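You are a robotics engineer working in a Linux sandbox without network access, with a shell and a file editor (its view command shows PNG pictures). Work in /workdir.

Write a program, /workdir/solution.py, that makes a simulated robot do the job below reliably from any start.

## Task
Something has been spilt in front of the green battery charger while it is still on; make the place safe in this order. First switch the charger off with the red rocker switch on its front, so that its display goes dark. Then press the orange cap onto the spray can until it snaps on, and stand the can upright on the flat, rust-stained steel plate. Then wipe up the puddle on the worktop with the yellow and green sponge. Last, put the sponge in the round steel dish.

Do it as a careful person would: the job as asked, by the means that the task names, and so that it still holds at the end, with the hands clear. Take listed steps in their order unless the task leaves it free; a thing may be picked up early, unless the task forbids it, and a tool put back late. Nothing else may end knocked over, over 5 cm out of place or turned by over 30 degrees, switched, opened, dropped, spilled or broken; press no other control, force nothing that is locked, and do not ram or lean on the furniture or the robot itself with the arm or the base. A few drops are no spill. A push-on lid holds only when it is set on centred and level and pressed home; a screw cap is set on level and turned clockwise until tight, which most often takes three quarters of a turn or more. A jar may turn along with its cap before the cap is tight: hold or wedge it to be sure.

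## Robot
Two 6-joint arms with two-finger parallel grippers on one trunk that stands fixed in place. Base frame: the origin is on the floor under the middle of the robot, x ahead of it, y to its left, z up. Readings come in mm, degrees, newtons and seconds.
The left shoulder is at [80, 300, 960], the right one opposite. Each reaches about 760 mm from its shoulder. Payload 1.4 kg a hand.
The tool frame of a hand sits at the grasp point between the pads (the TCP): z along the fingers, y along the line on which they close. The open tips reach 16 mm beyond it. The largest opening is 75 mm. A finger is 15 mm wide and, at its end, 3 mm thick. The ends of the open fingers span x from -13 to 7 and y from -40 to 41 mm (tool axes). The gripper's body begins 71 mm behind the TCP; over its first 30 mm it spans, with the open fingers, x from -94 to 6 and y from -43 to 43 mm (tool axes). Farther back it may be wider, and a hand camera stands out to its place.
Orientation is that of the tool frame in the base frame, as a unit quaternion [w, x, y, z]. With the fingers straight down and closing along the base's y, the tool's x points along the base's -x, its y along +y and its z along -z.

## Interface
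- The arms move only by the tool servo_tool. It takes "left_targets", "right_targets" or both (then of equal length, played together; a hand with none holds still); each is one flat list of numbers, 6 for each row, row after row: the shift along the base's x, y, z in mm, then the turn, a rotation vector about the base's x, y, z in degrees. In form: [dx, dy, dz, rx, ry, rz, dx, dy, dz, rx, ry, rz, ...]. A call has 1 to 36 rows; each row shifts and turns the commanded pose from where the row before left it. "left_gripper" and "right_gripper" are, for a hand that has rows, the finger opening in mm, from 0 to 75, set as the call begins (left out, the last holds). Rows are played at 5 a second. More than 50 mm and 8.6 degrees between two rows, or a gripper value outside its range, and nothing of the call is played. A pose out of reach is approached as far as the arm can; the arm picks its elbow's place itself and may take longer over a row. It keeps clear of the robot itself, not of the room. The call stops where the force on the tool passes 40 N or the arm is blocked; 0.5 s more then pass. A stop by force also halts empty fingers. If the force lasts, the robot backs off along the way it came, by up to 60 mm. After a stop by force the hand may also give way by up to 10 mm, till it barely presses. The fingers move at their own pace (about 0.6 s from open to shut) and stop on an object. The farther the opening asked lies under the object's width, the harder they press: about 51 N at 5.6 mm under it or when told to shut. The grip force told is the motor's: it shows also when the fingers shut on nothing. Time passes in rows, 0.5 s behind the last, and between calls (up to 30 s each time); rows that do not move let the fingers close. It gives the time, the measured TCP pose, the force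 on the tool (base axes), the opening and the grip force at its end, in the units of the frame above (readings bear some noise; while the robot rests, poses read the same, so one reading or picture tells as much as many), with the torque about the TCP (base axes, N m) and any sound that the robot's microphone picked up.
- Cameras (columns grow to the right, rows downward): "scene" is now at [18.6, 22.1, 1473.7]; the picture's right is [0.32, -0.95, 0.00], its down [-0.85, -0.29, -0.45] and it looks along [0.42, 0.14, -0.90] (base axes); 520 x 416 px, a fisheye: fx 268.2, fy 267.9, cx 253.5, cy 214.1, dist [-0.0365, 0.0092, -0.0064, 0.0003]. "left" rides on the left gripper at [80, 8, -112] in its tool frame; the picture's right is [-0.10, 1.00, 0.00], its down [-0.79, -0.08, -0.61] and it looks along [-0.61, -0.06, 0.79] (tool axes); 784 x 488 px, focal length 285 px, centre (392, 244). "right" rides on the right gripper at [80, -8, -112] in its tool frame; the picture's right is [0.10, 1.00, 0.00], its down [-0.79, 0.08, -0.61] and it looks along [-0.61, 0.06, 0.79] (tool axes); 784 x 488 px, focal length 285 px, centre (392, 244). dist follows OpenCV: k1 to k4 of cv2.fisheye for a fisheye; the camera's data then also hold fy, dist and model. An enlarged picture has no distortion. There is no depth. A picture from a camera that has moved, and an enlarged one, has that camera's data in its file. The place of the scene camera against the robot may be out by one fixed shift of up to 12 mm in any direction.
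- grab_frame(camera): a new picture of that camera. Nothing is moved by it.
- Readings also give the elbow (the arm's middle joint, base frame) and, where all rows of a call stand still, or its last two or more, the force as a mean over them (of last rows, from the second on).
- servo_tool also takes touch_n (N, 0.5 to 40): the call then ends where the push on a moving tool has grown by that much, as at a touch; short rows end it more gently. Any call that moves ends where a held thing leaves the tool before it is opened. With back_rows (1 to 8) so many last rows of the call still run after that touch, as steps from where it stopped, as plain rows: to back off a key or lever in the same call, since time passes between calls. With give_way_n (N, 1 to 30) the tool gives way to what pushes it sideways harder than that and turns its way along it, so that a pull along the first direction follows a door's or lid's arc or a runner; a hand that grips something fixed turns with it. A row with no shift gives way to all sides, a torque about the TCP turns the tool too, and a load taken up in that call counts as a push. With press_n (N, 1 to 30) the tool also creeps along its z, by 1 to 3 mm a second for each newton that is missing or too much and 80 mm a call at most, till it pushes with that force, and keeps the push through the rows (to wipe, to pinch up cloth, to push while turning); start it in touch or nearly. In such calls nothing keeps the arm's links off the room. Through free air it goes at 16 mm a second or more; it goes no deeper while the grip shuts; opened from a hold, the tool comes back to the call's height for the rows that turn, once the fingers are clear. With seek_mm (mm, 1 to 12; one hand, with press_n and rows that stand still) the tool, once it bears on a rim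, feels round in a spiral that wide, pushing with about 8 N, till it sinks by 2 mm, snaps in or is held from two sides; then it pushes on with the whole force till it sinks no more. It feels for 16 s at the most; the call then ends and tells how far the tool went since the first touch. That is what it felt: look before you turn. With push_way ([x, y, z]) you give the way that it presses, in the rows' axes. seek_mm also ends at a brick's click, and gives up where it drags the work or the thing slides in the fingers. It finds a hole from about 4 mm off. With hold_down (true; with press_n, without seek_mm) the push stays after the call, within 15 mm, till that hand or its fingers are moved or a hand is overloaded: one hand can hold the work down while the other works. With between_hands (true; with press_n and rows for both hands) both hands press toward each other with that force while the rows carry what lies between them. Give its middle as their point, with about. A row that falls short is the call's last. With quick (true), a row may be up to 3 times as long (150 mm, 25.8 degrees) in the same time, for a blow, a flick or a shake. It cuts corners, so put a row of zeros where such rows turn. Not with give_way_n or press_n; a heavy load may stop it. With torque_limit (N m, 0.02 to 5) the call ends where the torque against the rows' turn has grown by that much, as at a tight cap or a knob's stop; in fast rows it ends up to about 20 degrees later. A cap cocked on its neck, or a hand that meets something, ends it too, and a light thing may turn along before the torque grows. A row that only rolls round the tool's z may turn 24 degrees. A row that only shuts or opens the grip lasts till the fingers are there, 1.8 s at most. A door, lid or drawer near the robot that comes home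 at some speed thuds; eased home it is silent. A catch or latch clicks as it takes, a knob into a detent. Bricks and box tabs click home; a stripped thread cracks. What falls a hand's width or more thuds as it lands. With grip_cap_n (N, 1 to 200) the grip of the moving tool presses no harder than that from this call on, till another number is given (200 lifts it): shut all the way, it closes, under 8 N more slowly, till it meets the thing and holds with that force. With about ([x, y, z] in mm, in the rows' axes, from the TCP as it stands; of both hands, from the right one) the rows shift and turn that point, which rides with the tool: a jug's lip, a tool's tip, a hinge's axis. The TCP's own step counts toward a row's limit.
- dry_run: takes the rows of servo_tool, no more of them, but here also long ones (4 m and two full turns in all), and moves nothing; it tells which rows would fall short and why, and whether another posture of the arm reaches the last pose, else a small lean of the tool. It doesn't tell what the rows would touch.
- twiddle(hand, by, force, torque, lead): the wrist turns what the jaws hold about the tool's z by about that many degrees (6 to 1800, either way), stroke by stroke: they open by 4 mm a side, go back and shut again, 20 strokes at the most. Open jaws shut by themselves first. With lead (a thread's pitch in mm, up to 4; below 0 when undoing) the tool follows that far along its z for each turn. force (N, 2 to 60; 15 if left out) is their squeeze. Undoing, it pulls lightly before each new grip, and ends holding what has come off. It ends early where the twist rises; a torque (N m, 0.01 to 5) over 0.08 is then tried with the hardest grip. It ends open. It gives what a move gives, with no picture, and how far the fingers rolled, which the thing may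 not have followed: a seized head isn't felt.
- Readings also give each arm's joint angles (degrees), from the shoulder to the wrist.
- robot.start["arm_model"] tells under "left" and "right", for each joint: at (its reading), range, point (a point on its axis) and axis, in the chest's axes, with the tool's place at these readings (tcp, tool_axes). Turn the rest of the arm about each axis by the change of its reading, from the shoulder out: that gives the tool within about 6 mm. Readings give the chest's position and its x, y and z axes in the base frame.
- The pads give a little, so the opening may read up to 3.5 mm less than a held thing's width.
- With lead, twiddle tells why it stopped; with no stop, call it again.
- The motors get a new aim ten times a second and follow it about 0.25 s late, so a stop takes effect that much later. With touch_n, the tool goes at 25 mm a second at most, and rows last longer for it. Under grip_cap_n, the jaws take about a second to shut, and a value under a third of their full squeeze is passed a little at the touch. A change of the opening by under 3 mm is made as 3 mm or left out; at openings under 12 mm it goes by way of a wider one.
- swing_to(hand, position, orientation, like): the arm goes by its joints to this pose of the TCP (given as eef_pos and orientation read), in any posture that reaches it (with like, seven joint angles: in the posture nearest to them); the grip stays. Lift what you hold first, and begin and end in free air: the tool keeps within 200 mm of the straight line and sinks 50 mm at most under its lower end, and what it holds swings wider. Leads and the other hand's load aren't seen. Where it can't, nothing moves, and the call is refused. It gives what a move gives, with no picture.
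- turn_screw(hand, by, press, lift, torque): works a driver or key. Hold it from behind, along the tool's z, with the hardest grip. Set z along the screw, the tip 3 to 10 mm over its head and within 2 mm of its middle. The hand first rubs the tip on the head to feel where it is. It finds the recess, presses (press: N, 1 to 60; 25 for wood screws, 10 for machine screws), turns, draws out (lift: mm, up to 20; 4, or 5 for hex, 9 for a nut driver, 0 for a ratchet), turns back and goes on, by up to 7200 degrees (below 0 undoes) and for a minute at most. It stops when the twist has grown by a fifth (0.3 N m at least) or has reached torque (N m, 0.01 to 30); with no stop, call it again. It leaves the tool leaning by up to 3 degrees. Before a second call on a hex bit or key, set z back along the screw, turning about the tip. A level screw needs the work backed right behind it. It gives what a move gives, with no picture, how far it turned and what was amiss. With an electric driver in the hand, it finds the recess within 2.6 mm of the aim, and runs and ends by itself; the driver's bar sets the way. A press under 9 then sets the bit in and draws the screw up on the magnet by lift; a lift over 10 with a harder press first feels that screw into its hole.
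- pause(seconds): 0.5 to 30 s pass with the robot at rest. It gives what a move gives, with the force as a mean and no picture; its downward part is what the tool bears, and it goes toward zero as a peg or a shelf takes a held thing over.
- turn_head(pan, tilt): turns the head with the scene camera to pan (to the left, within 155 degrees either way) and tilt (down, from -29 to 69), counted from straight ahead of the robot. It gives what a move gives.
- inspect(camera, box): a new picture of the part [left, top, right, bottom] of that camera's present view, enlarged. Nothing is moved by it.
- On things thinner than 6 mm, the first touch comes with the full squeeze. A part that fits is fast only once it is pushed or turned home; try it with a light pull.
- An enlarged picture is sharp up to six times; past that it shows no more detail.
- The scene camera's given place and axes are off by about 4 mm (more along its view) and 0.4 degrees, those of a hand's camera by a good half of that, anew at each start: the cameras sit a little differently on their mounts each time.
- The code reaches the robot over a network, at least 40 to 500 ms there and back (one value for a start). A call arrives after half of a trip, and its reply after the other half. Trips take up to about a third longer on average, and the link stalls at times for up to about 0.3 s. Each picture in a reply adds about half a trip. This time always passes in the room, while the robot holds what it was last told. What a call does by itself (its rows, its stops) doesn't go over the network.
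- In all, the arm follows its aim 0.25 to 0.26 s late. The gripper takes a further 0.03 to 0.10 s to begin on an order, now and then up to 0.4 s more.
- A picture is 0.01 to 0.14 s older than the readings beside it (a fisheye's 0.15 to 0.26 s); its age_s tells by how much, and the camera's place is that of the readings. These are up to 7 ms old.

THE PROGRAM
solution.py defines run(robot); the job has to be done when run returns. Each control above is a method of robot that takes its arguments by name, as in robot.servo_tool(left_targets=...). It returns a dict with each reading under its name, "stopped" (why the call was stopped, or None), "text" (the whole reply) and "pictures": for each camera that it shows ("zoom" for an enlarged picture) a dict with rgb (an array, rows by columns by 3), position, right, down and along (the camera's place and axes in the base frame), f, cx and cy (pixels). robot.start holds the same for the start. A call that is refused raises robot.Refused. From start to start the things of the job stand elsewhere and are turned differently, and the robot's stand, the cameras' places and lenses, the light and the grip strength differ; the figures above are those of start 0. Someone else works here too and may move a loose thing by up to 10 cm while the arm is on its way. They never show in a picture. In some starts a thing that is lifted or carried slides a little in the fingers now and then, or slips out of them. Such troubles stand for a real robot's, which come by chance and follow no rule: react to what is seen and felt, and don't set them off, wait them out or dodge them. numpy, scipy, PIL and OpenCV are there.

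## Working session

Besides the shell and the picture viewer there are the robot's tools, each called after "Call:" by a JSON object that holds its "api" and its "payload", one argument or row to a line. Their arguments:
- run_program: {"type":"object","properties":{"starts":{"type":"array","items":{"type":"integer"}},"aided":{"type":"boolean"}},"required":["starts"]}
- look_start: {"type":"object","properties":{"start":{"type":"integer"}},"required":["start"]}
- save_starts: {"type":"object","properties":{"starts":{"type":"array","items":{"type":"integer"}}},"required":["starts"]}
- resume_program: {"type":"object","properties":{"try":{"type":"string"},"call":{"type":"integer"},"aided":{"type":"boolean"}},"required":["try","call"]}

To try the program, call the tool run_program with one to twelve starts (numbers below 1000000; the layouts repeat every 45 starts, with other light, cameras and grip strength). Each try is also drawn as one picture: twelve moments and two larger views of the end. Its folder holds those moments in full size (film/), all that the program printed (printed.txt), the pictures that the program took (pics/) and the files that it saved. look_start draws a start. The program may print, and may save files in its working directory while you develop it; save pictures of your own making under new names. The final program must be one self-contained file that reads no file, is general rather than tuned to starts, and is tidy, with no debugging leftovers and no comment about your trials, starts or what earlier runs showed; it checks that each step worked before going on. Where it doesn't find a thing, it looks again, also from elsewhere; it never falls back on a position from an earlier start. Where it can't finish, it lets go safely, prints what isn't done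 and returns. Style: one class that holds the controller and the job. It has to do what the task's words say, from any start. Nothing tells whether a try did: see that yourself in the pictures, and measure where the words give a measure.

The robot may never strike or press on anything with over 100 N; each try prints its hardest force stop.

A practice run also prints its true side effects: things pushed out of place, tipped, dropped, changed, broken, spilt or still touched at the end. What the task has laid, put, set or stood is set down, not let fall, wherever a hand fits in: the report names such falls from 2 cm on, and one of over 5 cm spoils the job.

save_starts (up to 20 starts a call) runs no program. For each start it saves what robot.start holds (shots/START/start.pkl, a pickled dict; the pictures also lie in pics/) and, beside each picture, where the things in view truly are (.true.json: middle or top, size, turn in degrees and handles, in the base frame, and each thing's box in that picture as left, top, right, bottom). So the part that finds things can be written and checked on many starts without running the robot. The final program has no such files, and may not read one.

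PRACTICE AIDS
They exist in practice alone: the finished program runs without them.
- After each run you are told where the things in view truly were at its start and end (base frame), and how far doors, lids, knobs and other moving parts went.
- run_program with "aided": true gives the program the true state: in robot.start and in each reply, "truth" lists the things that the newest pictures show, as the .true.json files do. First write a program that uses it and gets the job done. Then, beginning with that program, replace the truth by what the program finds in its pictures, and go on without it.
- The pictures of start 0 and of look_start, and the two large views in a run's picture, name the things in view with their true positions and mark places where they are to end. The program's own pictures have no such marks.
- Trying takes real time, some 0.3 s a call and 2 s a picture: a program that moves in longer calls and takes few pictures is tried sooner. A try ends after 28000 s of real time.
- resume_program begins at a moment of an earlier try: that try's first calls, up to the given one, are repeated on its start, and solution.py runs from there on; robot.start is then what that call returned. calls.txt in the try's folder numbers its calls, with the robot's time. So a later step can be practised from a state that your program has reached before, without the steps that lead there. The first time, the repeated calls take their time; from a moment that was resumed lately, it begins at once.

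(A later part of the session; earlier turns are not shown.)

```bash
cd /workdir && sed -n 421,900p solution.py
```

```text
def in_sight(eye, points, obstacles, margin):
    """Which points no obstacle hides from an eye."""
    free, ways = np.ones(points.shape[:-1], bool), unit(eye - points)
    for obstacle in obstacles:
        near = free & (distance_to(obstacle, points) < 300)
        for length in range(0, 280, 10):
            free[near] = distance_to(obstacle, points[near] + length * ways[near]) > margin
            near &= free
    return free


def clearance(hand, places, axes, spheres, obstacles):
    """For each tool pose, the least gap of the hand and the forearm to the obstacles."""
    wrist, pitch_joint, elbow, _ = arm_posture(hand, places, axes)
    links = [pitch_joint + share * (elbow - pitch_joint) for share in (0, 0.2, 0.4, 0.6)] + [(wrist + pitch_joint) / 2]
    points = np.concatenate([places[:, None] + spheres[:, :3] @ axes.swapaxes(1, 2), np.stack(links, 1)], 1)
    radii = np.r_[spheres[:, 3], np.full(len(links), 42.0)]
    return np.min([np.min(distance_to(obstacle, points) - radii, 1) for obstacle in obstacles], 0)


def between(start, goal, count):
    """Poses on the straight way from one pose to another, the first left out."""
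    share = np.arange(1, count + 1)[:, None] / count
    return start[0] + share * (goal[0] - start[0]), turn(share * turn_between(start[1], goal[1])) @ start[1]


def solids_of(name, place, yaw):
    """The obstacles that stand for a thing."""
    shapes = {"charger": [(CHARGER_SIZE[2] + 3, 0, CHARGER_SIZE[:2]), (174, 8, (0, 120))],
              "can": [(140, 33), (CAN_HEIGHT, 18)], "cap": [(CAP_HEIGHT, 33)],
              "capped can": [(CAP_SEAT + CAP_HEIGHT, 33)],
              "plate": [(PLATE_SIZE[2], 0, PLATE_SIZE[:2])],
              "sponge": [(SPONGE_SIZE[2], 8, np.array(SPONGE_SIZE[:2]) - 16)],
              "dish": [(DISH_HEIGHT, DISH_RADIUS + 1)]}
    return [solid(place, *shape, yaw=yaw) for shape in shapes.get(name, [])]


def parking(hand):
    return np.array([240.0, 520 * SIDE[hand], 1110.0]), tool_axes(50 * SIDE[hand], 55)


# ---------------------------------------------------------------- finding things from above

def pixels_for(pic, area):
    """How many pixels an area in square mm covers at the worktop's distance."""
    return area * (pic["f"] / 850) ** 2


def in_work_area(points):
    return (points[..., 0] > 330) & (points[..., 0] < 900) & (np.abs(points[..., 1]) < 620)


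def standing(pic, colour, area, height):
    """For each patch of a colour in the work area, its points put at a height over the worktop."""
    patches = [at_height(pic, blob, WORKTOP + height) - height * UP
               for blob in blobs(pic[colour], pixels_for(pic, area))]
    return [patch for patch in patches if in_work_area(patch.mean(0))][:6]


def fit_standing(pic, outline, place, yaw=0.0, span=20, turns=0.01):
    steps, slack = np.arange(-span, span + 1, 2.5), (20, 20, 3, 0.01, 0.01, turns)
    found, axes, share = fit(pic, outline, place, turn([0, 0, yaw]), grid(steps, steps, [0]), slack)
    return at_height(pic, project(pic, found), place[2]), axes, share * (abs(found[2] - place[2]) < 35)


def coverage(pic, colour, points):
    return float(np.mean(sample(pic[colour], project(pic, points))))


def best_of(fits, least):
    """The best borne out of some fits that lie in the work area, if it is good enough."""
    return max((found for found in fits if found[2] >= least and in_work_area(found[0])),
               key=lambda found: found[2], default=None)


def spot_cap(pic, outline=cap_outline, height=0.0):
    patches = standing(pic, "orange", 1200, height + CAP_HEIGHT / 2)
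    fits, inside = [fit_standing(pic, outline, patch.mean(0)) for patch in patches], height * UP + 0.9 * CAP_SHAPE
    return best_of([found for found in fits if coverage(pic, "orange", found[0] + inside) > 0.8], 0.6)


def spot_capped_can(pic):
    return spot_cap(pic, capped_can_outline, CAP_SEAT)


def spot_can(pic):
    fits = []
    for patch in standing(pic, "orange", 120, BAND_TOP - 8):
        back = unit((patch.mean(0) - pic["position"]) * [1, 1, 0])
        found = fit_standing(pic, can_outline, patch.mean(0) + 20 * back, span=30)
        front = found[0] - CAN_RADIUS * back
        dome, belly = (np.linspace(*ends, 12)[:, None] * UP + front for ends in ((134, 150), (30, 85)))
        if coverage(pic, "orange", dome) < 0.3 and coverage(pic, "orange", belly) < 0.5:
            fits.append(found)
    return best_of(fits, 0.5)


def spot_charger(pic):
    fits = [fit_standing(pic, charger_outline, np.median(patch, 0), span=40, turns=15)
            for patch in standing(pic, "teal", 5000, CHARGER_SIZE[2])]
    return best_of(fits, 0.25)


def spot_sponge(pic):
    fits = []
    for patch in standing(pic, "green", 1500, SPONGE_SIZE[2]):
        middle, size, angle = cv2.minAreaRect(np.float32(patch[:, :2]))
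        yaw = angle + 90 * (size[1] > size[0])
        fits.append(fit_standing(pic, sponge_outline, np.array([*middle, WORKTOP]), yaw, turns=15))
    return best_of(fits, 0.55)


def from_above(pic, layer, height, cell):
    """A layer of the picture as a map of a level plane, and the map's points."""
    ahead, aside = np.arange(330, 900, cell), np.arange(-640, 640, cell)
    points = grid(ahead, aside, [WORKTOP + height]).reshape(len(ahead), len(aside), 3)
    pixels = project(pic, points)
    return sample(pic[layer], pixels), points, in_picture(pic, pixels, 3)


def spot_plate(pic):
    """The plate is the rectangle of its size that is best filled with steel and rust, with none round it."""
    metal, points, _ = from_above(pic, "plate", PLATE_SIZE[2], 3.0)
    rust = cv2.morphologyEx(from_above(pic, "rust", PLATE_SIZE[2], 3.0)[0], cv2.MORPH_OPEN, np.ones((3, 3)))
    behind_edge = points[..., 0] - (spot_edge(pic) or 0)
    stained = np.minimum(cv2.blur(rust * (behind_edge > 0), (33, 33)) / 0.012, 1) * (behind_edge > 45)
    cells, guesses = 3 * grid(np.arange(-37, 38), np.arange(-37, 38), [0]), []
    for yaw in range(-90, 90, 6):
        beyond = np.max(np.abs(cells @ turn([0, 0, yaw]))[:, :2] - np.array(PLATE_SIZE[:2]) / 2, 1).reshape(75, 75)
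        border, margin = (beyond < 0) & (beyond > -25), (beyond > 3) & (beyond < 18)
        votes = stained * cv2.filter2D(metal, -1, np.float32(border / border.sum() - margin / margin.sum()))
        best = np.unravel_index(np.argmax(votes), votes.shape)
        guesses.append((float(votes[best]), yaw, points[best] - PLATE_SIZE[2] * UP))
    vote, yaw, place = max(guesses, key=lambda guess: guess[0])
    place, axes, share = fit_standing(pic, plate_outline, place, yaw, span=5, turns=5)
    return best_of([(place, axes, (vote + share) / 2)], 0.35)


def circle_votes(pic, radius, height, span):
    """For each point of the worktop, the share of a circle over it along which there is a sharp edge.

    Of the circle, so many degrees to either side of its far end count.
    """
    detail, points, seen = from_above(pic, "detail", height, 1.5)
    seen = np.uint8(seen & (from_above(pic, "sponge", height, 1.5)[0] < 0.5))
    slope = [cv2.Sobel(detail, cv2.CV_32F, *way) / 8 for way in ((0, 1), (1, 0))]
    strength = np.hypot(*slope) + 1e-6
    weight = np.minimum(strength / 0.06, 1) * cv2.erode(seen, np.ones((5, 5))) / strength ** 2
    x, y = np.mgrid[-55:56, -55:56] * 1.5
    arc = np.exp(-0.5 * ((np.hypot(x, y) - radius) / 1.5) ** 2) / np.maximum(x * x + y * y, 1)
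    arc *= np.abs(wrap(np.degrees(np.arctan2(y, x)) - heading(pic["along"]))) <= span
    arc /= np.sum(arc * (x * x + y * y))
    pairs = (slope[0] ** 2 - slope[1] ** 2, x * x - y * y), (2 * slope[0] * slope[1], 2 * x * y)
    return sum(cv2.filter2D(np.float32(weight * a), -1, np.float32(arc * b), borderType=cv2.BORDER_CONSTANT)
               for a, b in pairs), points - height * UP


def spot_dish(pic):
    """The dish is the one place with edges along the circles of its rim and its floor, and grey metal inside."""
    rim, points = circle_votes(pic, DISH_RADIUS, DISH_HEIGHT, 110)
    votes = (rim + circle_votes(pic, DISH_RADIUS - 8.5, DISH_FLOOR - 4, 180)[0]) / 2
    best = np.unravel_index(np.argmax(votes), votes.shape)
    inside = points[best] + ring(30, DISH_HEIGHT)
    if coverage(pic, "saturation", inside) > 0.3 and coverage(pic, "sponge", inside) < 0.2:
        return None
    return best_of([(points[best], np.eye(3), float(votes[best]))], 0.33)


def fit_dish(pic, place):
    """The dish's place near a guess, in a picture from close by, and how well its circles lie along edges there."""
    slope = cv2.Sobel(pic["detail"], cv2.CV_32F, 1, 0) + 1j * cv2.Sobel(pic["detail"], cv2.CV_32F, 0, 1)
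    free = np.float32(cv2.blur(pic["sponge"], (9, 9)) < 0.1)
    edges = free * np.minimum(np.abs(slope) / 0.15, 1) * np.exp(2j * np.angle(slope))
    edges, floor = np.float32(np.dstack([edges.real, edges.imag])), ring(DISH_RADIUS - 10, DISH_FLOOR, 60)
    points = np.vstack([ring(DISH_RADIUS, DISH_HEIGHT, 60), floor[floor[:, :2] @ pic["along"][:2] > 0]])
    for blur, steps in ((4, np.arange(-24, 25, 2)), (2.5, np.arange(-3, 4)), (1.2, np.linspace(-1.6, 1.6, 9))):
        places = place + grid(steps, steps, steps[np.abs(steps) < 16])
        pixels, ahead = (project(pic, places[:, None] + points @ turn([0, 0, angle])) for angle in (0, 1))
        found = sample(cv2.GaussianBlur(edges, (0, 0), blur), pixels) @ [1, 1j]
        votes = -np.mean(found * (unit(ahead - pixels) @ [1, -1j]) ** 2, 1).real
        place = places[np.argmax(votes)]
    return place, float(votes.max() / max(np.mean(sample(free, project(pic, place + points))), 0.4))


def spot_edge(pic):
    """How far ahead the worktop begins: where the wooden front gives way to the pale top."""
    wood, points, seen = from_above(pic, "wood", 0, 2.0)
    wood = cv2.blur(wood, (1, 9))
    drop = (wood[:-10] - wood[10:]) * seen[:-10] * seen[10:] * (points[:-10, :, 0] < 600)
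    drop = drop.sum(1) / max(seen.sum(1).max(), 1)
    return float(points[np.argmax(drop) + 5, 0, 0]) if drop.max() > 0.3 else None


def wet_points(pic, obstacles):
    """The patches of the worktop, as lists of points, that are bluer than the dry top round them."""
    image, points, free = from_above(pic, "image", 0, 1.5)
    free[free] = in_sight(pic["position"], points[free], obstacles, 8)
    red, green, blue = np.log(cv2.blur(image, (3, 3)) + 0.02).transpose(2, 0, 1)
    free &= np.abs(green - np.median(green[free])) < 0.6
    bluer, greener = (tint - np.median(tint[free]) for tint in ((green + blue) / 2 - red, green - red))
    wet = np.float32(free & (bluer > 0.07) & (greener > 0.04))
    return [points[blob[:, 1], blob[:, 0]] for blob in blobs(cv2.morphologyEx(wet, cv2.MORPH_OPEN, np.ones((2, 2))), 8)]


# ---------------------------------------------------------------- the controller and the job

OUTLINES = {"cap": cap_outline, "can": can_outline, "capped can": capped_can_outline, "rocker": rocker_outline,
            "charger": charger_side_outline, "sponge": sponge_outline}
SPOTTERS = {"charger": spot_charger, "can": spot_can, "cap": spot_cap, "capped can": spot_capped_can,
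            "plate": spot_plate, "sponge": spot_sponge, "dish": spot_dish}
LOADS = {"cap": CAP_SHAPE[::9], "capped can": CAN_SHAPE[::9], "sponge": SPONGE_SHAPE[::3]}
# By how many degrees a picture may put a thing's lean right, where its outline tells little of that.
TILT_SLACK = {"can": 1.0, "capped can": 0.4}
# The height of each thing's middle, and the radius of a ball that holds it.
BALLS = {"cap": (23, 42), "can": (85, 95), "capped can": (85, 95), "rocker": (0, 25), "charger": (66, 150),
         "plate": (6, 95), "sponge": (16, 60), "dish": (21, 80)}


class Job:
    """Makes the place safe. All poses are kept in the frame in which the scene camera sees the things."""

    def __init__(self, robot):
        self.robot, self.now = robot, robot.start
        self.things, self.edge, self.puddle = {}, None, None
        self.head_view, self.mounts = None, {}
        self.heard, self.clicked, self.snapped = "", False, False
        self.doubted, self.slide_limit = set(), 20
        self.dice = np.random.default_rng(0)
        self.load, self.held = dict.fromkeys(SIDE), dict.fromkeys(SIDE)
        self.aim = {hand: self.reading(hand) for hand in SIDE}
        self.force = {hand: np.zeros(3) for hand in SIDE}
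        self.senses = {hand: np.zeros(6) for hand in SIDE}
        self.bias = {hand: np.zeros(6) for hand in SIDE}
        self.shift = {hand: np.zeros(3) for hand in SIDE}
        self.skew = {hand: np.eye(3) for hand in SIDE}

    # ------------------------------------------------------------ moving

    def reading(self, hand):
        """The tool's pose as the motors tell it."""
        w, x, y, z = self.now[hand + "_orientation"]
        return np.array(self.now[hand + "_eef_pos"], float), Rotation.from_quat([x, y, z, w]).as_matrix()

    def pose(self, hand):
        """The tool's pose, corrected by what its camera has seen."""
        place, axes = self.reading(hand)
        return place + self.shift[hand], self.skew[hand] @ axes

    def opening(self, hand):
        return self.now[hand + "_opening"]

    def servo(self, hand, aims, **options):
        """Plays rows that lead the commanded pose through some poses, and keeps track of where that ends."""
        while aims:
            poses = [self.aim[hand]]
            for aim in aims:
                way = step_between(poses[-1], aim)
                count = int(max(np.linalg.norm(way[:3]) / 45, np.linalg.norm(way[3:]) / 8)) + 1
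                poses += zip(*between(poses[-1], aim, count))
            rows = np.array([step_between(*pair) for pair in zip(poses, poses[1:37])]).round(4)
            self.now = self.robot.servo_tool(**{hand + "_targets": rows.ravel().tolist()}, **options)
            self.heard += str(self.now.get("heard", ""))
            self.aim[hand], aims = poses[len(rows)], poses[len(rows) + 1:]
            short = re.search(r"out of reach.*?row (\d+).*?short by ([\d.]+) mm and ([\d.]+) deg", self.now["text"])
            if self.now["stopped"]:
                self.aim[hand] = self.reading(hand)
                lost = re.search(r"row (\d+).*left the tool", self.now["stopped"])
                if lost and self.gripping(hand):
                    aims = poses[int(lost[1]) + 1:]
                elif rows.any():
                    raise RuntimeError(f"the {hand} arm was stopped ({self.now['stopped']})")
            elif short:
                row, (place, axes) = rows[int(short[1]) - 1], poses[int(short[1])]
                missing = float(short[2]) + float(short[3])
                share = min(missing / (np.linalg.norm(row.reshape(2, 3), axis=1).sum() + 0.1), 1)
                self.aim[hand] = place - share * row[:3], turn(-share * row[3:]) @ axes
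                aims = poses[int(short[1]) + 1:]
                if missing > 10:
                    raise RuntimeError(f"the {hand} arm does not reach so far")

    def grip(self, hand, opening):
        self.servo(hand, [self.aim[hand]] * 5, **{hand + "_gripper": opening})

    def follow(self, hand, path):
        """Leads the tool through poses, a row for each, exerting the force that goes with each."""
        old, aims, bias = self.reading(hand), [], self.bias[hand]
        for place, axes, force in path:
            new = place - self.shift[hand], self.skew[hand].T @ axes
            self.senses[hand] = np.clip(self.senses[hand] + joint_turns(hand, old, new) / 0.3, -1, 1)
            aims.append(aim_for(hand, new[0] + bias[:3], turn(bias[3:]) @ new[1], force, self.senses[hand]))
            old = new
        self.force[hand] = np.zeros(3)
        self.servo(hand, aims)
        self.force[hand] = np.array(path[-1][2], float)

    def line(self, hand, start, goal, step):
        """The straight path between two poses, by so many mm a row."""
        way = step_between(start, goal)
        count = int(max(np.linalg.norm(way[:3]), 4.2 * np.linalg.norm(way[3:])) / step) + 1
        return [(*pose, self.force[hand]) for pose in zip(*between(start, goal, count))]

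    def move(self, hand, place, axes=None, step=30.0):
        here = self.pose(hand)
        self.follow(hand, self.line(hand, here, (place, here[1] if axes is None else axes), step))

    def settle(self, hand, place, axes, way, within=1.8, step=15.0):
        """Comes to a pose along a direction; on a miss it comes again the same way, so that friction acts the same."""
        run_up, bias, short = (place - 14 * way, axes), self.bias[hand], 0.0
        for _ in range(4):
            path = self.line(hand, self.pose(hand), run_up, step)
            self.follow(hand, path + self.line(hand, run_up, (place, axes), 6))
            miss = step_between(self.pose(hand), (place, axes))
            if np.linalg.norm(miss[:3]) < within and np.linalg.norm(miss[3:]) < 0.6 * within:
                return
            if short > 7 and miss[:3] @ way > max(0.65 * short, 7):
                self.bias[hand] = bias
                self.move(hand, place - (short + 14) * way, axes, step)
                raise RuntimeError(f"something is in the {hand} hand's way")
            short = miss[:3] @ way
            self.bias[hand] = np.clip(self.bias[hand] + 0.9 * miss, -BIAS_LIMIT, BIAS_LIMIT)
        if np.linalg.norm(miss[:3]) > within + 7:
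            self.bias[hand] = bias
            raise RuntimeError(f"the {hand} hand does not get to its place")

    def press(self, hand, way, depth, force):
        """Goes a few mm along a direction, builds up a force there without losing the pose, and eases off.

        If the arm is stopped meanwhile, the hand comes back to that pose without the force.
        """
        place, axes = self.pose(hand)
        path = [(place + d * way, axes, self.force[hand]) for d in np.linspace(0, depth, int(depth / 4) + 2)[1:]]
        shares = np.r_[np.arange(1, 13) / 12, 1, 1, 1, np.arange(8)[::-1] / 8]
        starts = np.where(np.arange(len(shares)) < 12, 1 - shares, 0)[:, None] * self.force[hand]
        path += [(place + depth * way, axes, push) for push in starts + shares[:, None] * force * way]
        self.heard = ""
        try:
            self.follow(hand, path)
        except RuntimeError:
            self.move(hand, place + depth * way, axes, 6)

    def obstacles(self, *left_out):
        found = {"worktop": [solid([self.edge + 500, 0], 0, size=(1000, 3000))]}
        for name, (place, axes) in self.things.items():
            found[name] = solids_of(name, place, heading(axes[:, 0]))
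        return [obstacle for name in found if name not in left_out for obstacle in found[name]]

    def spheres(self, hand):
        """Spheres in tool axes that cover the hand and what it holds."""
        spheres = hand_spheres(hand, self.opening(hand))
        if not self.load[hand]:
            return spheres
        points = self.held[hand][0] + LOADS[self.load[hand]] @ self.held[hand][1].T
        return np.vstack([spheres, np.c_[points, np.zeros(len(points))]])

    def room(self, hand, places, axes):
        return arm_posture(hand, places - self.shift[hand], axes)[3]

    def radial(self, hand, place):
        return heading(place - self.shift[hand] - arm_foot(hand))

    def eased(self, hand, place, axes):
        """A pose on the way to the work, turned as little as it takes to give the joints room."""
        turns = grid(np.arange(0, 21, 4), np.arange(-16, 17, 4)) @ np.array([level(self.radial(hand, place) - 90), UP])
        frames = turn(turns) @ axes
        gap = clearance(hand, np.tile(place, (len(frames), 1)), frames, self.spheres(hand), self.obstacles())
        room = self.room(hand, place, frames)
        score = np.minimum(room, 16) + np.minimum(gap, 20) - 0.3 * np.linalg.norm(turns, axis=1)
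        return place, frames[np.argmax(score)]

    def travel(self, hand, place, axes, step=30.0):
        """Goes to a pose by the two stops that keep the hand and its load best clear of everything and in reach."""
        ends, obstacles, spheres = (self.pose(hand), (place, axes)), self.obstacles(), self.spheres(hand)

        def stops(detour):
            return [(p + row[:3], turn(row[3:]) @ a) for (p, a), row in zip(ends, detour) if row.any()] + [ends[1]]

        def cost(detour):
            legs = list(zip([ends[0], *stops(detour)], stops(detour)))
            lengths = np.array([np.linalg.norm(step_between(*leg) * [1, 1, 1, 3, 3, 3]) for leg in legs])
            counts = np.int32(lengths / 15) + 1
            places, frames = (np.vstack(part) for part in zip(*(between(*leg, n) for leg, n in zip(legs, counts))))
            tight = np.maximum(40 - clearance(hand, places, frames, spheres, obstacles), 0) / 13
            short = np.maximum(14 - self.room(hand, places, frames), 0) / 4
            return 60 * len(legs) + np.repeat(lengths / counts, counts) @ (1 + tight ** 4 + short ** 4)

        heights = np.array([end[0][2] for end in ends])
        detours = [np.zeros((2, 6))]
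        for rise, back in grid([0, 30, 60, 100, 150, 200], [0, 50, 110]):
            shifts = np.outer(max(heights.max(), heights.min() + rise) - heights, UP)
            detours.append(np.c_[shifts - [back * unit(a[:, 2] * [1, 1, 0]) for _, a in ends], np.zeros((2, 3))])
        least, best = min(((cost(detour), detour) for detour in detours), key=lambda pair: pair[0])
        free = [1, 1, 1, 0, 0, 0.25] if self.load[hand] else [1, 1, 1, 0.25, 0.25, 0.25]
        for count, spread in enumerate(np.linspace(50, 10, 200)):
            detour = best.copy()
            detour[count % 2] += spread * self.dice.standard_normal(6) * free
            least, best = min((least, best), (cost(detour), detour), key=lambda pair: pair[0])
        for stop in stops(best):
            self.settle(hand, *stop, np.zeros(3), 9, step)

    def unfold(self):
        """Brings both hands up from in front of the bench and out of the scene camera's view."""
        x, y, z, w = Rotation.from_matrix(tool_axes(0, 20)).as_quat().tolist()
        for hand, side in SIDE.items():
            for _ in range(8):
                with contextlib.suppress(self.robot.Refused):
                    self.now = self.robot.swing_to(hand=hand, position=[270, 310 * side, 1000],
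                                                   orientation=[w, x, y, z], like=[0, -23, 0, 119, 64, 90, 0])
                    self.aim[hand] = self.reading(hand)
                    self.move(hand, *parking(hand))
                    break

    def park(self, hand):
        """Takes the hand out of the scene camera's view, keeping what it holds upright."""
        (place, axes), here = parking(hand), self.pose(hand)
        if self.load[hand]:
            axes = turn([0, 0, heading(axes[:, 1]) - heading(here[1][:, 1])]) @ here[1]
        if self.edge and apart(place, here[0]) > 40:
            self.travel(hand, place, axes)

    # ------------------------------------------------------------ seeing

    def turn_head(self, pan, tilt):
        self.now = self.robot.turn_head(pan=pan, tilt=tilt)
        self.head_view = self.robot.grab_frame(camera="scene")["pictures"]["scene"]

    def mount(self, hand):
        """A hand camera's whole view, in tool axes."""
        if hand not in self.mounts:
            place, axes = self.reading(hand)
            pic = self.robot.grab_frame(camera=hand)["pictures"][hand]
            self.mounts[hand] = carried(pic, axes.T, -axes.T @ place)
        return self.mounts[hand]

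    def look(self, camera, middle, radius):
        """An enlarged picture of the ball round a point."""
        if camera == "scene":
            view = self.head_view
        else:
            place, axes = self.pose(camera)
            view = carried(self.mount(camera), axes, place)
        way = unit(middle - view["position"])
        across = unit(np.cross(view["down"], way))
        rim = project(view, middle + ring(radius, 0) @ np.array([across, np.cross(way, across), way]))
        size = np.array(view["rgb"].shape[1::-1])
        low = np.clip(rim.min(0), 0, size - 40)
        box = [int(v) for v in (*low, *np.clip(rim.max(0), low + 40, size))]
        pic = self.robot.inspect(camera=camera, box=box)["pictures"]["zoom"]
        if camera != "scene":
            pic = carried(pic, self.skew[camera], place - self.skew[camera] @ self.reading(camera)[0])
        return develop(pic)

    def survey(self, *names):
        """Finds everything on the worktop anew; looks on, also from elsewhere, for the things named."""
        found = {}
        for pan, tilt in HEAD_POSES:
            self.turn_head(pan, tilt)
            for aside in (aside for aside in (0, 340, -340) if aside * pan >= 0):
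                pic = self.look("scene", np.array([620, aside, WORKTOP + 40]), 260)
                self.edge = self.edge or spot_edge(pic)
                for name, spot in SPOTTERS.items():
                    seen = spot(pic)
                    if seen and (name not in found or seen[2] > found[name][2]):
                        found[name] = seen
            if self.edge and all(name in found for name in names):
                break
        found = {name: seen[:2] for name, seen in found.items()}
        self.things.update(found)
        for name in names:
            if name not in found:
                raise RuntimeError(f"the {name} is not to be seen")
        if not self.edge:
            raise RuntimeError("the worktop's edge is not to be seen")
        self.things = found

    def recheck(self, near, *left_out):
        """Tells which loose things round a point the scene camera shows, past the arm, to have been moved."""
        pic, moved = self.look("scene", near, 260), []
        for name, (place, _) in list(self.things.items()):
            if name not in ("charger", "rocker", *left_out) and apart(place, near) < 250:
                seen = SPOTTERS[name](pic)
```

```bash
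cd /workdir && sed -n 901,1200p solution.py
```

```text
                if seen and seen[2] > 0.45 and 20 < apart(seen[0], place) < 130:
                    self.things[name] = seen[:2]
                    moved.append(name)
        return moved

    def doubt(self, name):
        """Breaks a step off, once for each thing, so that a thing that seems to have been moved is sought anew."""
        if name not in self.doubted:
            self.doubted.add(name)
            raise RuntimeError(f"the {name} seems to have been moved")

    def mind_neighbours(self, near, *left_out):
        """Breaks a step off if a thing that could be in the hand's way round a point seems to have been moved."""
        for name in self.recheck(near, "plate", *left_out):
            self.doubt(name)

    def raised(self, name, height):
        """Puts right the place of a thing that stands so high over the worktop."""
        (place, axes), eye = self.things[name], self.head_view["position"]
        self.things[name] = place + (eye - place) * height / (eye[2] - place[2]), axes
        return self.things[name][0]

    def measure(self, pic, name, place, axes, span, least=0.42, slides=(0, 0, 0)):
        """A thing's pose in a hand camera's picture, sought within span mm of a guess, or where it may have slid."""
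        tilt = TILT_SLACK.get(name, 3) * (1 if span > 12 else 0.4)
        steps = np.linspace(-span, span, min(int(span), 36) + 1)
        depths = steps[::9] if 20 < span < 50 else [0]
        way = unit(place + BALLS[name][0] * axes[:, 2] - pic["position"])
        across = unit(np.cross(pic["down"], way))
        shifts = grid(steps, steps, depths) @ np.array([across, np.cross(way, across), way])
        shifts = (shifts[:, None] + slides).reshape(-1, 3)
        place, axes, share = fit(pic, OUTLINES[name], place, axes, shifts, (20, 20, 20, tilt, tilt, 3))
        if share < least:
            raise RuntimeError(f"the {name} is not where it was")
        return place, axes

    def register(self, hand, name, seen):
        """Corrects the hand's pose so that a thing which its camera has seen is where it is known to stand."""
        if name != "rocker" and apart(seen[0], self.things[name][0]) > 22:
            self.doubt(name)
        tool = self.pose(hand)[0]
        fix = np.eye(3) if name == "rocker" else swing(seen[1][:, 2], UP)
        self.skew[hand] = fix @ self.skew[hand]
        self.shift[hand] = self.shift[hand] + self.things[name][0] - tool - fix @ (seen[0] - tool)
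        self.things[name] = self.things[name][0], fix @ seen[1] if name == "sponge" else self.things[name][1]

    def sight(self, hand, name, span):
        """Sets the hand right by the thing it is coming to, if all round that is still in its place."""
        place, axes = self.things[name]
        self.mind_neighbours(place, name)
        pic = self.look(hand, place + BALLS[name][0] * UP, BALLS[name][1] + span)
        self.register(hand, name, self.measure(pic, name, place, axes, span))

    # ------------------------------------------------------------ holding

    def gripping(self, hand):
        return self.opening(hand) > 15 and self.now[hand + "_grip_force"] > 1.2

    def take_up(self, hand, name, opening):
        """Shuts the fingers on a thing."""
        self.grip(hand, opening)
        if not self.gripping(hand):
            raise RuntimeError(f"the fingers did not shut on the {name}")
        self.load[hand] = name
        self.note_held(hand, self.things.pop(name))

    def note_held(self, hand, pose):
        place, axes = self.pose(hand)
        self.held[hand] = axes.T @ (pose[0] - place), axes.T @ pose[1]

    def held_pose(self, hand):
        place, axes = self.pose(hand)
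        return place + axes @ self.held[hand][0], axes @ self.held[hand][1]

    def check_held(self, hand):
        """Makes sure that the load is still there, and measures how it lies in the fingers where that shows."""
        name, (place, axes) = self.load[hand], self.held_pose(hand)
        if not self.gripping(hand):
            raise RuntimeError(f"the {name} has slipped out of the fingers")
        if name == "sponge":
            return
        pic = self.look(hand, place + BALLS[name][0] * axes[:, 2], BALLS[name][1] + 14)
        with contextlib.suppress(RuntimeError):
            if name == "cap":
                self.note_held(hand, self.measure(pic, name, place, axes, 14))
            else:
                inward = unit((pic["position"] - place) * [1, 1, 0])
                slides = grid(np.arange(-63, 8, 7), np.arange(-5, 26, 5)) @ np.array([UP, inward])
                seen = self.measure(pic, name, place, axes, 4, slides=slides)
                if not -5 < seen[0][2] - place[2] < 8:
                    self.note_held(hand, seen)

    def pose_for_held(self, hand, foot, yaw=0.0):
        """The tool's pose with which its load stands upright at a place, turned by so many degrees."""
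        (place, axes), held = self.pose(hand), self.held_pose(hand)
        fix = turn([0, 0, yaw]) @ swing(held[1][:, 2], UP)
        return foot + fix @ (place - held[0]), fix @ axes

    def place_held(self, hand, foot, within, yaw=0.0):
        self.settle(hand, *self.pose_for_held(hand, foot, yaw), -UP, within, 12)

    def turn_outward(self, hand, place):
        """The turn about the vertical that makes the fingers point away from the shoulder at a place."""
        return wrap(self.radial(hand, place) + 90 - heading(self.pose(hand)[1][:, 1]))

    def set_down(self, hand, foot):
        """Lowers the load until it bears on what is under it, lets it go and draws the hand away."""
        self.place_held(hand, foot + 10 * UP, 3.5)
        self.press(hand, -UP, 10, 2.5 if self.load[hand] == "capped can" else 1)
        self.release(hand)

    def release(self, hand):
        name, pose = self.load[hand], self.held_pose(hand)
        self.grip(hand, 75)
        self.load[hand], self.things[name] = None, pose
        place, axes = self.pose(hand)
        away = 36 * UP if name == "sponge" else -95 * unit(axes[:, 2] * [1, 1, 0])
        self.move(hand, place + away, step=12)

    def free_spots(self, near, radius, *left_out):
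        """Dry places on the worktop with so much room round them, the nearest to a point first."""
        spots = grid(self.edge + np.arange(radius + 10, 240, 15), near[1] + np.arange(-150, 151, 15), [WORKTOP])
        gaps = [distance_to(obstacle, spots) for obstacle in self.obstacles("worktop", *left_out)]
        if self.puddle is not None:
            gaps.append(np.linalg.norm(spots[:, None] - self.puddle[::10], axis=2).min(1))
        spots = spots[np.min(gaps, 0) > radius]
        return spots[np.argsort(np.linalg.norm((spots - near)[:, :2], axis=1))]

    # ------------------------------------------------------------ the charger

    def find_rocker(self):
        place, axes = self.things["charger"]
        place = place + axes @ ROCKER_PLACE
        steps = np.arange(-20, 21, 2.0)
        place, _, share = fit(self.look("scene", place, 70), rocker_outline, place, axes @ turn([0, 12, 0]),
                              grid([0], steps, steps) @ axes.T, (0.01, 20, 20, 0.01, 0.01, 0.01))
        if share < 0.4:
            raise RuntimeError("the rocker switch is not to be seen")
        self.things["rocker"] = place, axes @ turn([0, 12, 0])
        return place, axes

    def press_rocker(self, hand):
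        """Presses the lower half of the rocker with the shut fingers until it clicks."""
        rocker, front = self.find_rocker()
        inward, spot = front[:, 0], rocker + front @ [-2, 0, -10]
        choices = grid(np.arange(-20, 51, 5), np.arange(50, 86, 5), np.arange(-100, 101, 20))
        axes = front @ np.array([tool_axes(*choice) for choice in choices])
        fingers = axes[..., 2]
        stations = [spot + 4 * inward - 16 * fingers, spot - 10 * inward - 30 * fingers, spot - 76 * fingers]
        spheres, obstacles = hand_spheres(hand, 0), self.obstacles("charger")
        gap = np.min([clearance(hand, places, axes, spheres, obstacles) for places in stations], 0)
        room = np.minimum(self.room(hand, stations[0], axes), self.room(hand, spot - 136 * fingers, axes))
        seen = np.mean([in_sight(spot + axes @ [80, 0, -back], np.tile(rocker, (len(axes), 1)), obstacles, margin)
                        for back in (188, 248) for margin in (5, 15)], 0)
        score = np.minimum(gap, room).clip(None, 30) - 0.02 * np.abs(choices[:, 2]) - 8 * (1 - seen)
        score[fingers @ inward < 0.6] = 0
        if score.max() < 3:
            raise RuntimeError("there is no free way to the rocker switch")
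        axes = axes[np.argmax(score)]
        touching = spot - 16 * axes[:, 2]
        self.grip(hand, 0)
        self.travel(hand, touching - 120 * axes[:, 2], axes)
        self.sight(hand, "rocker", 36)
        for dip, force in ((14, 8), (20, 10), (10, 11)):
            way = front @ turn([0, dip, 0])[:, 0]
            self.settle(hand, touching - 60 * axes[:, 2], axes, axes[:, 2], 4)
            self.sight(hand, "rocker", 12)
            self.settle(hand, touching - 10 * way, axes, way)
            self.press(hand, way, 14, force)
            self.move(hand, touching - 20 * way, axes)
            self.clicked = "click" in self.heard
            if self.clicked:
                break
        self.move(hand, touching - 100 * axes[:, 2], axes)

    def display_lit(self, hand):
        """Whether the display glows, seen from far to the left; if the can hides it even so, the click has to tell."""
        self.travel(hand, *self.eased(hand, np.array([290.0, 570.0, 1100.0]), tool_axes(-15, 66)))
        self.grip(hand, 75)
        place, axes = self.things["charger"]
        pic = self.look(hand, place + BALLS["charger"][0] * UP, 250)
        seen = self.measure(pic, "charger", place, axes, 100, 0.3)
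        free = in_sight(pic["position"], place + DIGITS @ axes.T, self.obstacles("charger"), 8)
        if free.mean() < 0.2:
            return not self.clicked
        return coverage(pic, "glow", seen[0] + DIGITS[free] @ seen[1].T) > 0.04

    def switch_off(self, hand="left"):
        self.survey("charger", "can", "cap")
        if not self.clicked:
            self.press_rocker(hand)
        if self.display_lit(hand):
            self.clicked = False
            raise RuntimeError("the display is still lit")
        self.park(hand)

    # ------------------------------------------------------------ the can

    def take_cap(self, hand):
        """Takes the cap from the side, leaning so that the hand can also bring it over the can."""
        cap, can = self.things["cap"][0], self.things["can"][0]
        choices = grid(np.arange(-40, 61, 5), np.arange(44, 70, 2))
        axes = np.array([tool_axes(*choice) for choice in choices])
        hold, ahead = cap + CAP_GRIP * UP, unit(axes[..., 2] * [1, 1, 0])
        spheres = hand_spheres(hand, 75)
        gap = np.min([clearance(hand, hold - back * ahead, axes, spheres, self.obstacles("cap", "worktop"))
                      for back in (0, 25, 50)], 0)
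        ground = np.min([clearance(hand, hold - back * ahead, axes, spheres, self.obstacles(*self.things))
                         for back in (0, 50)], 0)
        over_can = np.array([tool_axes(self.radial(hand, can), lean) for lean in choices[:, 1]])
        room = self.room(hand, hold, axes), self.room(hand, can + (CAN_HEIGHT + 12 + CAP_GRIP) * UP, over_can)
        askew = np.abs(choices[:, 0] - self.radial(hand, cap))
        score = np.min([gap, 2 * ground, *room], 0).clip(None, 25) - 0.01 * askew
        best = np.argmax(score)
        if score[best] < 2:
            raise RuntimeError("there is no free way to the cap")
        axes, ahead = axes[best], ahead[best]
        self.grip(hand, 75)
        self.travel(hand, *self.eased(hand, hold - 90 * ahead + 35 * UP, axes))
        self.sight(hand, "cap", 36)
        self.settle(hand, *self.eased(hand, hold - 48 * ahead + 6 * UP, axes), ahead, 4)
        self.sight(hand, "cap", 12)
        self.settle(hand, hold, axes, ahead, step=10)
        self.sight(hand, "cap", 8)
        if np.linalg.norm(hold - self.pose(hand)[0]) > 2:
            self.settle(hand, hold, axes, ahead)
        self.take_up(hand, "cap", 0)
        self.move(hand, hold + 25 * UP, step=10)
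        self.check_held(hand)

    def align_cap(self, hand, span):
        """Measures the held cap and the can from the same place."""
        self.check_held(hand)
        can = self.things["can"]
        pic = self.look(hand, can[0] + 125 * UP, 95 + span)
        self.register(hand, "can", self.measure(pic, "can", *can, span, 0.7))

    def view_of_can(self, hand):
        """A pose short of the can from which its band shows between the held cap and the picture's edge."""
        can = self.things["can"][0]
        out = level(self.radial(hand, can))
        foot = can + CAN_HEIGHT * UP - 95 * out
        place, axes = self.pose_for_held(hand, foot, self.turn_outward(hand, can))
        view = carried(self.mount(hand), axes, place)
        way = rays(view, [view["cx"], 0]) + 1.5 * unit(foot - CAP_RADIUS * out - view["position"])
        band = can + BAND_TOP * UP - CAN_RADIUS * out - view["position"]
        return place + max(band[2] - way[2] * (band @ out) / (way @ out), -15) * UP, axes

    def snap_cap(self, hand):
        """Sets the held cap on the can, centred and level, and presses it until it snaps."""
        can = self.things["can"][0]
        self.travel(hand, *self.view_of_can(hand), 20)
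        self.align_cap(hand, 36)
        self.settle(hand, *self.view_of_can(hand), np.zeros(3), 5)
        self.align_cap(hand, 20)
        self.place_held(hand, can + (CAN_HEIGHT + 8) * UP - 45 * level(self.radial(hand, can)), 5)
        for force in (20, 22, 23, 24):
            self.place_held(hand, can + (CAN_HEIGHT + 8) * UP, 2.5)
            self.move(hand, *self.pose_for_held(hand, can + (CAP_SEAT + 16) * UP), 6)
            self.align_cap(hand, 12)
            if apart(self.held_pose(hand)[0], can) < 8:
                self.place_held(hand, can + (CAP_SEAT + 9) * UP, 1.6)
                self.press(hand, -UP, 7, force)
                self.snapped = "snap" in self.heard
                if self.snapped:
                    break
            self.move(hand, self.pose(hand)[0] + 20 * UP, step=10)
        else:
            raise RuntimeError("the cap does not snap on")
        self.release(hand)

    def cap_can(self, hand="left"):
        if not self.load[hand] and not self.snapped:
            self.survey("can", "cap")
            self.take_cap(hand)
        elif not self.snapped:
            self.survey("can")
        if not self.snapped:
            self.snap_cap(hand)
            self.park(hand)
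        self.survey("capped can")

    def take_can(self, hand):
        """Takes the capped can round its body, leaning so that the hand can also bring it over the plate."""
        can, plate = self.things["capped can"][0], self.things["plate"][0] + PLATE_SIZE[2] * UP
        choices = grid(np.arange(-30, 41, 5), np.arange(56, 71, 2))
        axes = np.array([tool_axes(*choice) for choice in choices])
        hold, ahead = can + CAN_GRIP * UP, unit(axes[..., 2] * [1, 1, 0])
        gap = np.min([clearance(hand, hold - back * ahead, axes, hand_spheres(hand, 75), self.obstacles("capped can"))
                      for back in (0, 50)], 0)
        onward = np.array([tool_axes(self.radial(hand, plate), lean) for lean in choices[:, 1]])
        room = np.minimum(self.room(hand, hold + 50 * UP, axes), self.room(hand, plate + (CAN_GRIP + 50) * UP, onward))
        score = np.minimum(gap, room).clip(None, 25) - 0.02 * np.abs(choices - [self.radial(hand, can), 56]) @ [1, 5]
        best = np.argmax(score)
        if score[best] < 2:
            raise RuntimeError("there is no free way to the can")
        axes, ahead = axes[best], ahead[best]
        self.grip(hand, 75)
        self.travel(hand, hold - 100 * ahead, axes)
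        self.sight(hand, "capped can", 36)
```

```bash
cd /workdir && sed -n 1201,1490p solution.py
```

```text
        self.settle(hand, hold - 52 * ahead, axes, ahead, 3)
        self.sight(hand, "capped can", 10)
        self.settle(hand, hold, axes, ahead, 2.2, 10)
        self.take_up(hand, "capped can", 0)
        place = self.pose(hand)[0]
        self.follow(hand, [(place, axes, share * CAN_WEIGHT * UP) for share in (0.5, 1)])
        self.settle(hand, place + CAN_LIFT * UP, axes, np.zeros(3), 5, 6)

    def carry_can(self, hand, foot):
        """Brings the can's foot to a place in short stages, minding after each how it hangs in the fingers."""
        for _ in range(30):
            self.check_held(hand)
            here = self.held_pose(hand)[0]
            way = (foot - here) * [1, 1, 0]
            beside = min(distance_to(obstacle, np.r_[here[:2], WORKTOP]) for obstacle in self.obstacles("worktop"))
            if self.pose(hand)[0][2] - here[2] > CAN_GRIP + self.slide_limit and beside > CAN_RADIUS + 8:
                self.slide_limit += 10
                self.press(hand, -UP, max(here[2] - WORKTOP, 1), 2.5)
                self.release(hand)
                raise RuntimeError("the can has slid down in the fingers")
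            if abs(foot[2] - here[2]) > 8:
                goal = here + (foot[2] - here[2]) * UP
            elif np.linalg.norm(way) > 5:
                goal = foot - way * max(1 - 28 / np.linalg.norm(way), 0)
            else:
                return
            yaw = np.clip(self.turn_outward(hand, goal), -8, 8)
            self.settle(hand, *self.pose_for_held(hand, goal, yaw), np.zeros(3), 5, 12)
        raise RuntimeError("the can does not get over the plate")

    def stand_can(self, hand="left"):
        if not self.load[hand]:
            self.survey("capped can", "plate")
            self.take_can(hand)
        for _ in range(2):
            self.recheck(self.things["plate"][0])
            self.carry_can(hand, self.things["plate"][0] + CAN_LIFT * UP)
        self.set_down(hand, self.things["plate"][0] + PLATE_SIZE[2] * UP)
        self.park(hand)
        self.survey("capped can", "plate")
        if apart(self.raised("capped can", PLATE_SIZE[2]), self.things["plate"][0]) > 30:
            raise RuntimeError("the can is not on the plate")

    # ------------------------------------------------------------ the sponge

    def sponge_grasps(self, hand, sponge, choices):
        """Tool poses across a sponge's width, for rows of yaw, lean, side tilt and two offsets, and their merit."""
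        place, angle = sponge[0], heading(sponge[1][:, 0])
        yaw, lean, tilt, along, across = choices.T
        frames = (turn(np.outer(yaw + angle, UP)) @ turn(np.outer(tilt, [1, 0, 0]))
                  @ turn(np.outer(-lean, [0, 1, 0])) @ tool_axes(0, 0))
        spheres, obstacles = hand_spheres(hand, 75), self.obstacles("sponge", "worktop")
        lowest = np.min((spheres[:, :3] @ frames.swapaxes(1, 2))[..., 2] - spheres[:, 3], 1)
        height = np.maximum(9 - lowest, SPONGE_GRIP)
        places = place + np.c_[along, across, height] @ turn([0, 0, angle]).T
        merit = np.min([clearance(hand, places, frames, spheres, obstacles), self.room(hand, places, frames),
                        self.room(hand, places + 45 * UP, frames) + 8], 0).clip(None, 25)
        body = solids_of("sponge", place, angle)
        tight = np.maximum(5.5 - clearance(hand, places, frames, spheres, body), 0)
        shallow = np.maximum(np.abs(along) + 25 * np.abs(np.sin(np.radians(yaw))) - 40, 0)
        flaws = np.c_[tilt, wrap(yaw, 180), along, across, tight, shallow, height - SPONGE_GRIP]
        return places, frames, merit - np.abs(flaws) @ [0.2, 0.15, 0.15, 0.1, 2.5, 3, 2]

    def working_grasp(self, hand, sponge):
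        """The best grasp with which the sponge, kept flat, can also be brought past the puddle and into the dish."""
        choices = grid([-3, 0, 3, 177, 180, 183], np.arange(40, 57, 2), [0], [-14, 0, 14], [0])
        places, frames, merit = self.sponge_grasps(hand, sponge, choices)
        puddle = self.puddle.mean(0)
        for foot in (self.things["dish"][0] + (DISH_HEIGHT + 12) * UP, puddle + 45 * level(self.radial(hand, puddle))):
            onward = turn(np.outer(self.radial(hand, foot) - np.array([heading(f[:, 2]) for f in frames]), UP))
            there = foot + (onward @ (places - sponge[0])[..., None])[..., 0]
            merit = np.minimum(merit, self.room(hand, there, onward @ frames))
        return choices[np.argmax(merit)], merit.max()

    def plan_turn(self, hand):
        """A grasp, a place and a turn with which the sponge can be laid so that the hand can work with it."""
        sponge = self.things["sponge"]
        choices = grid(np.add.outer([0, 180], np.arange(-32, 33, 8)).ravel(), np.arange(-24, 55, 6),
                       [-6, 0, 6], [-32, -18, 0, 18, 32], [0])
        for spread in (1, 1, 0.7, 0.5, 0.3, 0):
            choices = choices[np.argsort(-self.sponge_grasps(hand, sponge, choices)[2])[:60]]
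            if spread:
                choices = np.vstack([choices, *(choices + spread * self.dice.normal(0, [4, 4, 3, 5, 3], (12, 60, 5)))])
        merit, plans = self.sponge_grasps(hand, sponge, choices)[2], []
        for spot in self.free_spots(sponge[0], 62, "sponge")[:60:4]:
            for yaw in range(-90, 91, 15):
                laid = spot, turn([0, 0, yaw]) @ sponge[1]
                both = np.minimum(merit, self.sponge_grasps(hand, laid, choices)[2] + 3)
                effort = 0.03 * (apart(spot, sponge[0]) + abs(yaw))
                worth = both.max() + min(self.working_grasp(hand, laid)[1], 20) - effort
                plans.append((worth, both.max(), choices[np.argmax(both)], spot, yaw))
        if not plans or max(plans, key=lambda plan: plan[0])[1] < -20:
            raise RuntimeError("there is no free way to the sponge")
        return max(plans, key=lambda plan: plan[0])[2:]

    def grasp_sponge(self, hand, choice, opening):
        def grasp():
            return [part[0] for part in self.sponge_grasps(hand, self.things["sponge"], choice[None])[:2]]

        place, axes = grasp()
        self.grip(hand, 75)
        self.travel(hand, *self.eased(hand, place - 35 * axes[:, 2] + 48 * UP, axes))
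        self.sight(hand, "sponge", 36)
        for within in (4, 1.8):
            place, axes = grasp()
            self.settle(hand, place + 28 * UP, axes, -UP, within)
            self.sight(hand, "sponge", 10)
        place, axes = grasp()
        self.move(hand, place, axes, 6)
        high = self.pose(hand)[0][2] - place[2]
        if high > 3:
            self.move(hand, place - min(high, 7) * UP, axes, 6)
        if self.pose(hand)[0][2] - place[2] > 6:
            raise RuntimeError("the fingers do not get round the sponge")
        self.take_up(hand, "sponge", opening)
        self.move(hand, self.pose(hand)[0] + 20 * UP, step=10)
        if not self.gripping(hand):
            self.move(hand, place, step=10)
            self.release(hand)
            raise RuntimeError("the fingers have no good hold of the sponge")

    def take_sponge(self, hand):
        """Takes the sponge to work with it, after laying it better if the hand cannot take it so as it lies."""
        choice, merit = self.working_grasp(hand, self.things["sponge"])
        if merit < 10:
            choice, spot, yaw = self.plan_turn(hand)
            self.grasp_sponge(hand, choice, 44)
            self.place_held(hand, spot + 15 * UP, 4, yaw)
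            self.set_down(hand, spot)
            self.park(hand)
            self.survey("sponge", "dish")
            choice, merit = self.working_grasp(hand, self.things["sponge"])
            if merit < 5:
                raise RuntimeError("the sponge lies badly for the hand")
        self.grasp_sponge(hand, choice, 33)
        self.move(hand, self.pose(hand)[0] + 30 * UP, step=15)

    def hold_sponge_aside(self, hand):
        """Holds the sponge where the arm hides neither the dish nor the puddle, and finds the things anew."""
        if not self.load[hand]:
            self.survey("sponge", "dish")
            self.take_sponge(hand)
        beside = np.maximum(self.things["dish"][0] + [-60, 130 * SIDE[hand], 90], [self.edge + 60, -620, 0])
        self.travel(hand, *self.pose_for_held(hand, beside, self.turn_outward(hand, beside)), 20)
        self.check_held(hand)
        self.survey("dish")

    def wet_patches(self, near, radius):
        """The wet patches of the worktop round a point, the largest first."""
        patches = wet_points(self.look("scene", near, radius), self.obstacles("worktop"))
        return [patch for patch in patches if 15 < patch.mean(0)[0] - self.edge < 260]

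    def find_puddle(self):
        for pan, tilt in HEAD_POSES:
            self.turn_head(pan, tilt)
            patches = self.wet_patches(np.array([self.edge + 130, 0, WORKTOP]), 260)
            if patches and len(patches[0]) > 150:
                return np.vstack([patch for patch in patches if apart(patch.mean(0), patches[0].mean(0)) < 100])
        raise RuntimeError("the puddle is not to be seen")

    def scrub(self, hand, wet):
        """Rubs the sponge to and fro over some points with a light push, lane by lane, from the side off the dish.

        The farthest lane comes first, since the leaning hand can jam if it pushes the sponge outward.
        """
        middle = (wet.min(0) + wet.max(0)) / 2
        out, push = level(self.radial(hand, middle)), 4.0
        side = np.cross(UP, out)
        side *= np.copysign(1, (self.things["dish"][0] - middle) @ side)
        lane, stroke = np.abs((wet - middle) @ np.c_[out, side]).max(0) + [-15, 40]
        place, axes = self.pose_for_held(hand, middle, self.turn_outward(hand, middle))
        spheres, obstacles, stations = self.spheres(hand), self.obstacles("worktop"), []
        for offset in np.linspace(max(lane, 12), -max(lane, 12), max(int(lane / 20) + 2, 3)):
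            line = place + offset * out + np.outer(np.arange(-stroke, stroke + 5, 10), side)
            frames = np.array([axes] * len(line))
            line = line[(clearance(hand, line, frames, spheres, obstacles) > 8) & (self.room(hand, line, frames) > 8)]
            stations += [*line, *line[-2::-1]]
        if len(stations) < 3:
            raise RuntimeError("there is no room to wipe")
        self.travel(hand, stations[0] + (DISH_HEIGHT + 12) * UP, axes, 20)
        self.mind_neighbours(middle)
        self.settle(hand, stations[0] + 20 * UP, axes, -UP, 6)
        self.check_held(hand)
        drags = 0.6 * push * uniform_filter1d(unit(np.diff(stations, axis=0, prepend=stations[:1])), 3, axis=0)
        path = [(stations[0] + rise * UP, axes, np.zeros(3)) for rise in (15, 10, 5, 0)]
        path += [(stations[0], axes, -share * push * UP) for share in (0.33, 0.66)]
        path += [(station, axes, drag - push * UP) for station, drag in zip(stations, drags)]
        path += [(stations[-1], axes, share * path[-1][2]) for share in (0.66, 0.33, 0)]
        self.follow(hand, path + [(stations[-1] + rise * UP, axes, np.zeros(3)) for rise in (10, 20, 30)])
        self.check_held(hand)

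    def wipe(self, hand="right"):
        if self.puddle is None:
            self.survey("sponge", "dish")
            self.puddle = self.find_puddle()
        wet, middle = [self.puddle], self.puddle.mean(0)
        self.hold_sponge_aside(hand)
        for _ in range(3):
            self.scrub(hand, np.vstack(wet))
            self.hold_sponge_aside(hand)
            wet = [patch for patch in self.wet_patches(middle, 130) if apart(patch.mean(0), middle) < 100]
            if not wet:
                return
        raise RuntimeError("the worktop is still wet")

    def stow_sponge(self, hand="right"):
        self.hold_sponge_aside(hand)
        dish = self.things["dish"][0]
        above = dish + (DISH_HEIGHT + 16) * UP
        self.travel(hand, *self.pose_for_held(hand, above, self.turn_outward(hand, dish)), 20)
        self.check_held(hand)
        seen, vote = fit_dish(self.look(hand, above, 130), dish)
        if vote > 0.5 and apart(seen, dish) < 24:
            dish = np.r_[seen[:2], WORKTOP]
        else:
            self.doubt("dish")
        self.set_down(hand, dish + DISH_FLOOR * UP - SPONGE_CREEP * level(self.radial(hand, dish)))
        self.park(hand)
        self.survey("sponge", "dish")
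        if apart(self.raised("sponge", DISH_FLOOR), self.things["dish"][0]) > 25:
            raise RuntimeError("the sponge is not in the dish")

    # ------------------------------------------------------------ the whole job

    def regroup(self):
        """After a mishap: notes what the hands still hold and takes them out of the way, save one with the can."""
        for hand in SIDE:
            if self.load[hand] and not self.gripping(hand):
                self.load[hand] = None
            if self.load[hand] == "capped can":
                continue
            if not self.load[hand]:
                self.force[hand] = np.zeros(3)
                self.grip(hand, 75)
            self.park(hand)
            if not self.load[hand]:
                self.shift[hand], self.skew[hand] = np.zeros(3), np.eye(3)

    def let_go(self):
        """Sets down what the hands hold on a free part of the worktop."""
        for hand in SIDE:
            if self.load[hand]:
                self.check_held(hand)
                self.park(hand)
                self.survey()
                spots = self.free_spots(np.array([self.edge + 90, 100 * SIDE[hand], WORKTOP]), 55)
                if not len(spots):
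                    raise RuntimeError(f"there is no room for the {self.load[hand]}")
                poses = [self.pose_for_held(hand, spot, self.turn_outward(hand, spot)) for spot in spots]
                places, frames = (np.array(part) for part in zip(*poses))
                gaps = [clearance(hand, places - back * unit(frames[..., 2] * [1, 1, 0]), frames,
                                  hand_spheres(hand, 75), self.obstacles("worktop")) for back in (0, 50, 100)]
                best = np.argmax(np.min([*gaps, 2 * self.room(hand, places, frames)], 0).clip(None, 40))
                self.travel(hand, places[best] + 25 * UP, frames[best])
                self.set_down(hand, spots[best])
                self.park(hand)

    def attempt(self, action):
        """Runs an action and tells whether it went through."""
        try:
            action()
        except (RuntimeError, LookupError, ValueError, self.robot.Refused) as trouble:
            print(f"Trouble: {trouble}.")
            return False
        return True

    def run(self):
        steps = {"switch the charger off": self.switch_off, "press the cap onto the can": self.cap_can,
                 "stand the can on the plate": self.stand_can, "wipe up the puddle": self.wipe,
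                 "put the sponge in the dish": self.stow_sponge}
        self.attempt(self.unfold)
        for words, step in list(steps.items()):
            self.doubted.clear()
            for _ in range(5):
                if self.attempt(step):
                    del steps[words]
                    break
                self.attempt(self.regroup)
            else:
                self.attempt(self.let_go)
                print("Not done: " + "; ".join(steps) + ".")
                return
        print("The job is done.")


def run(robot):
    Job(robot).run()
```

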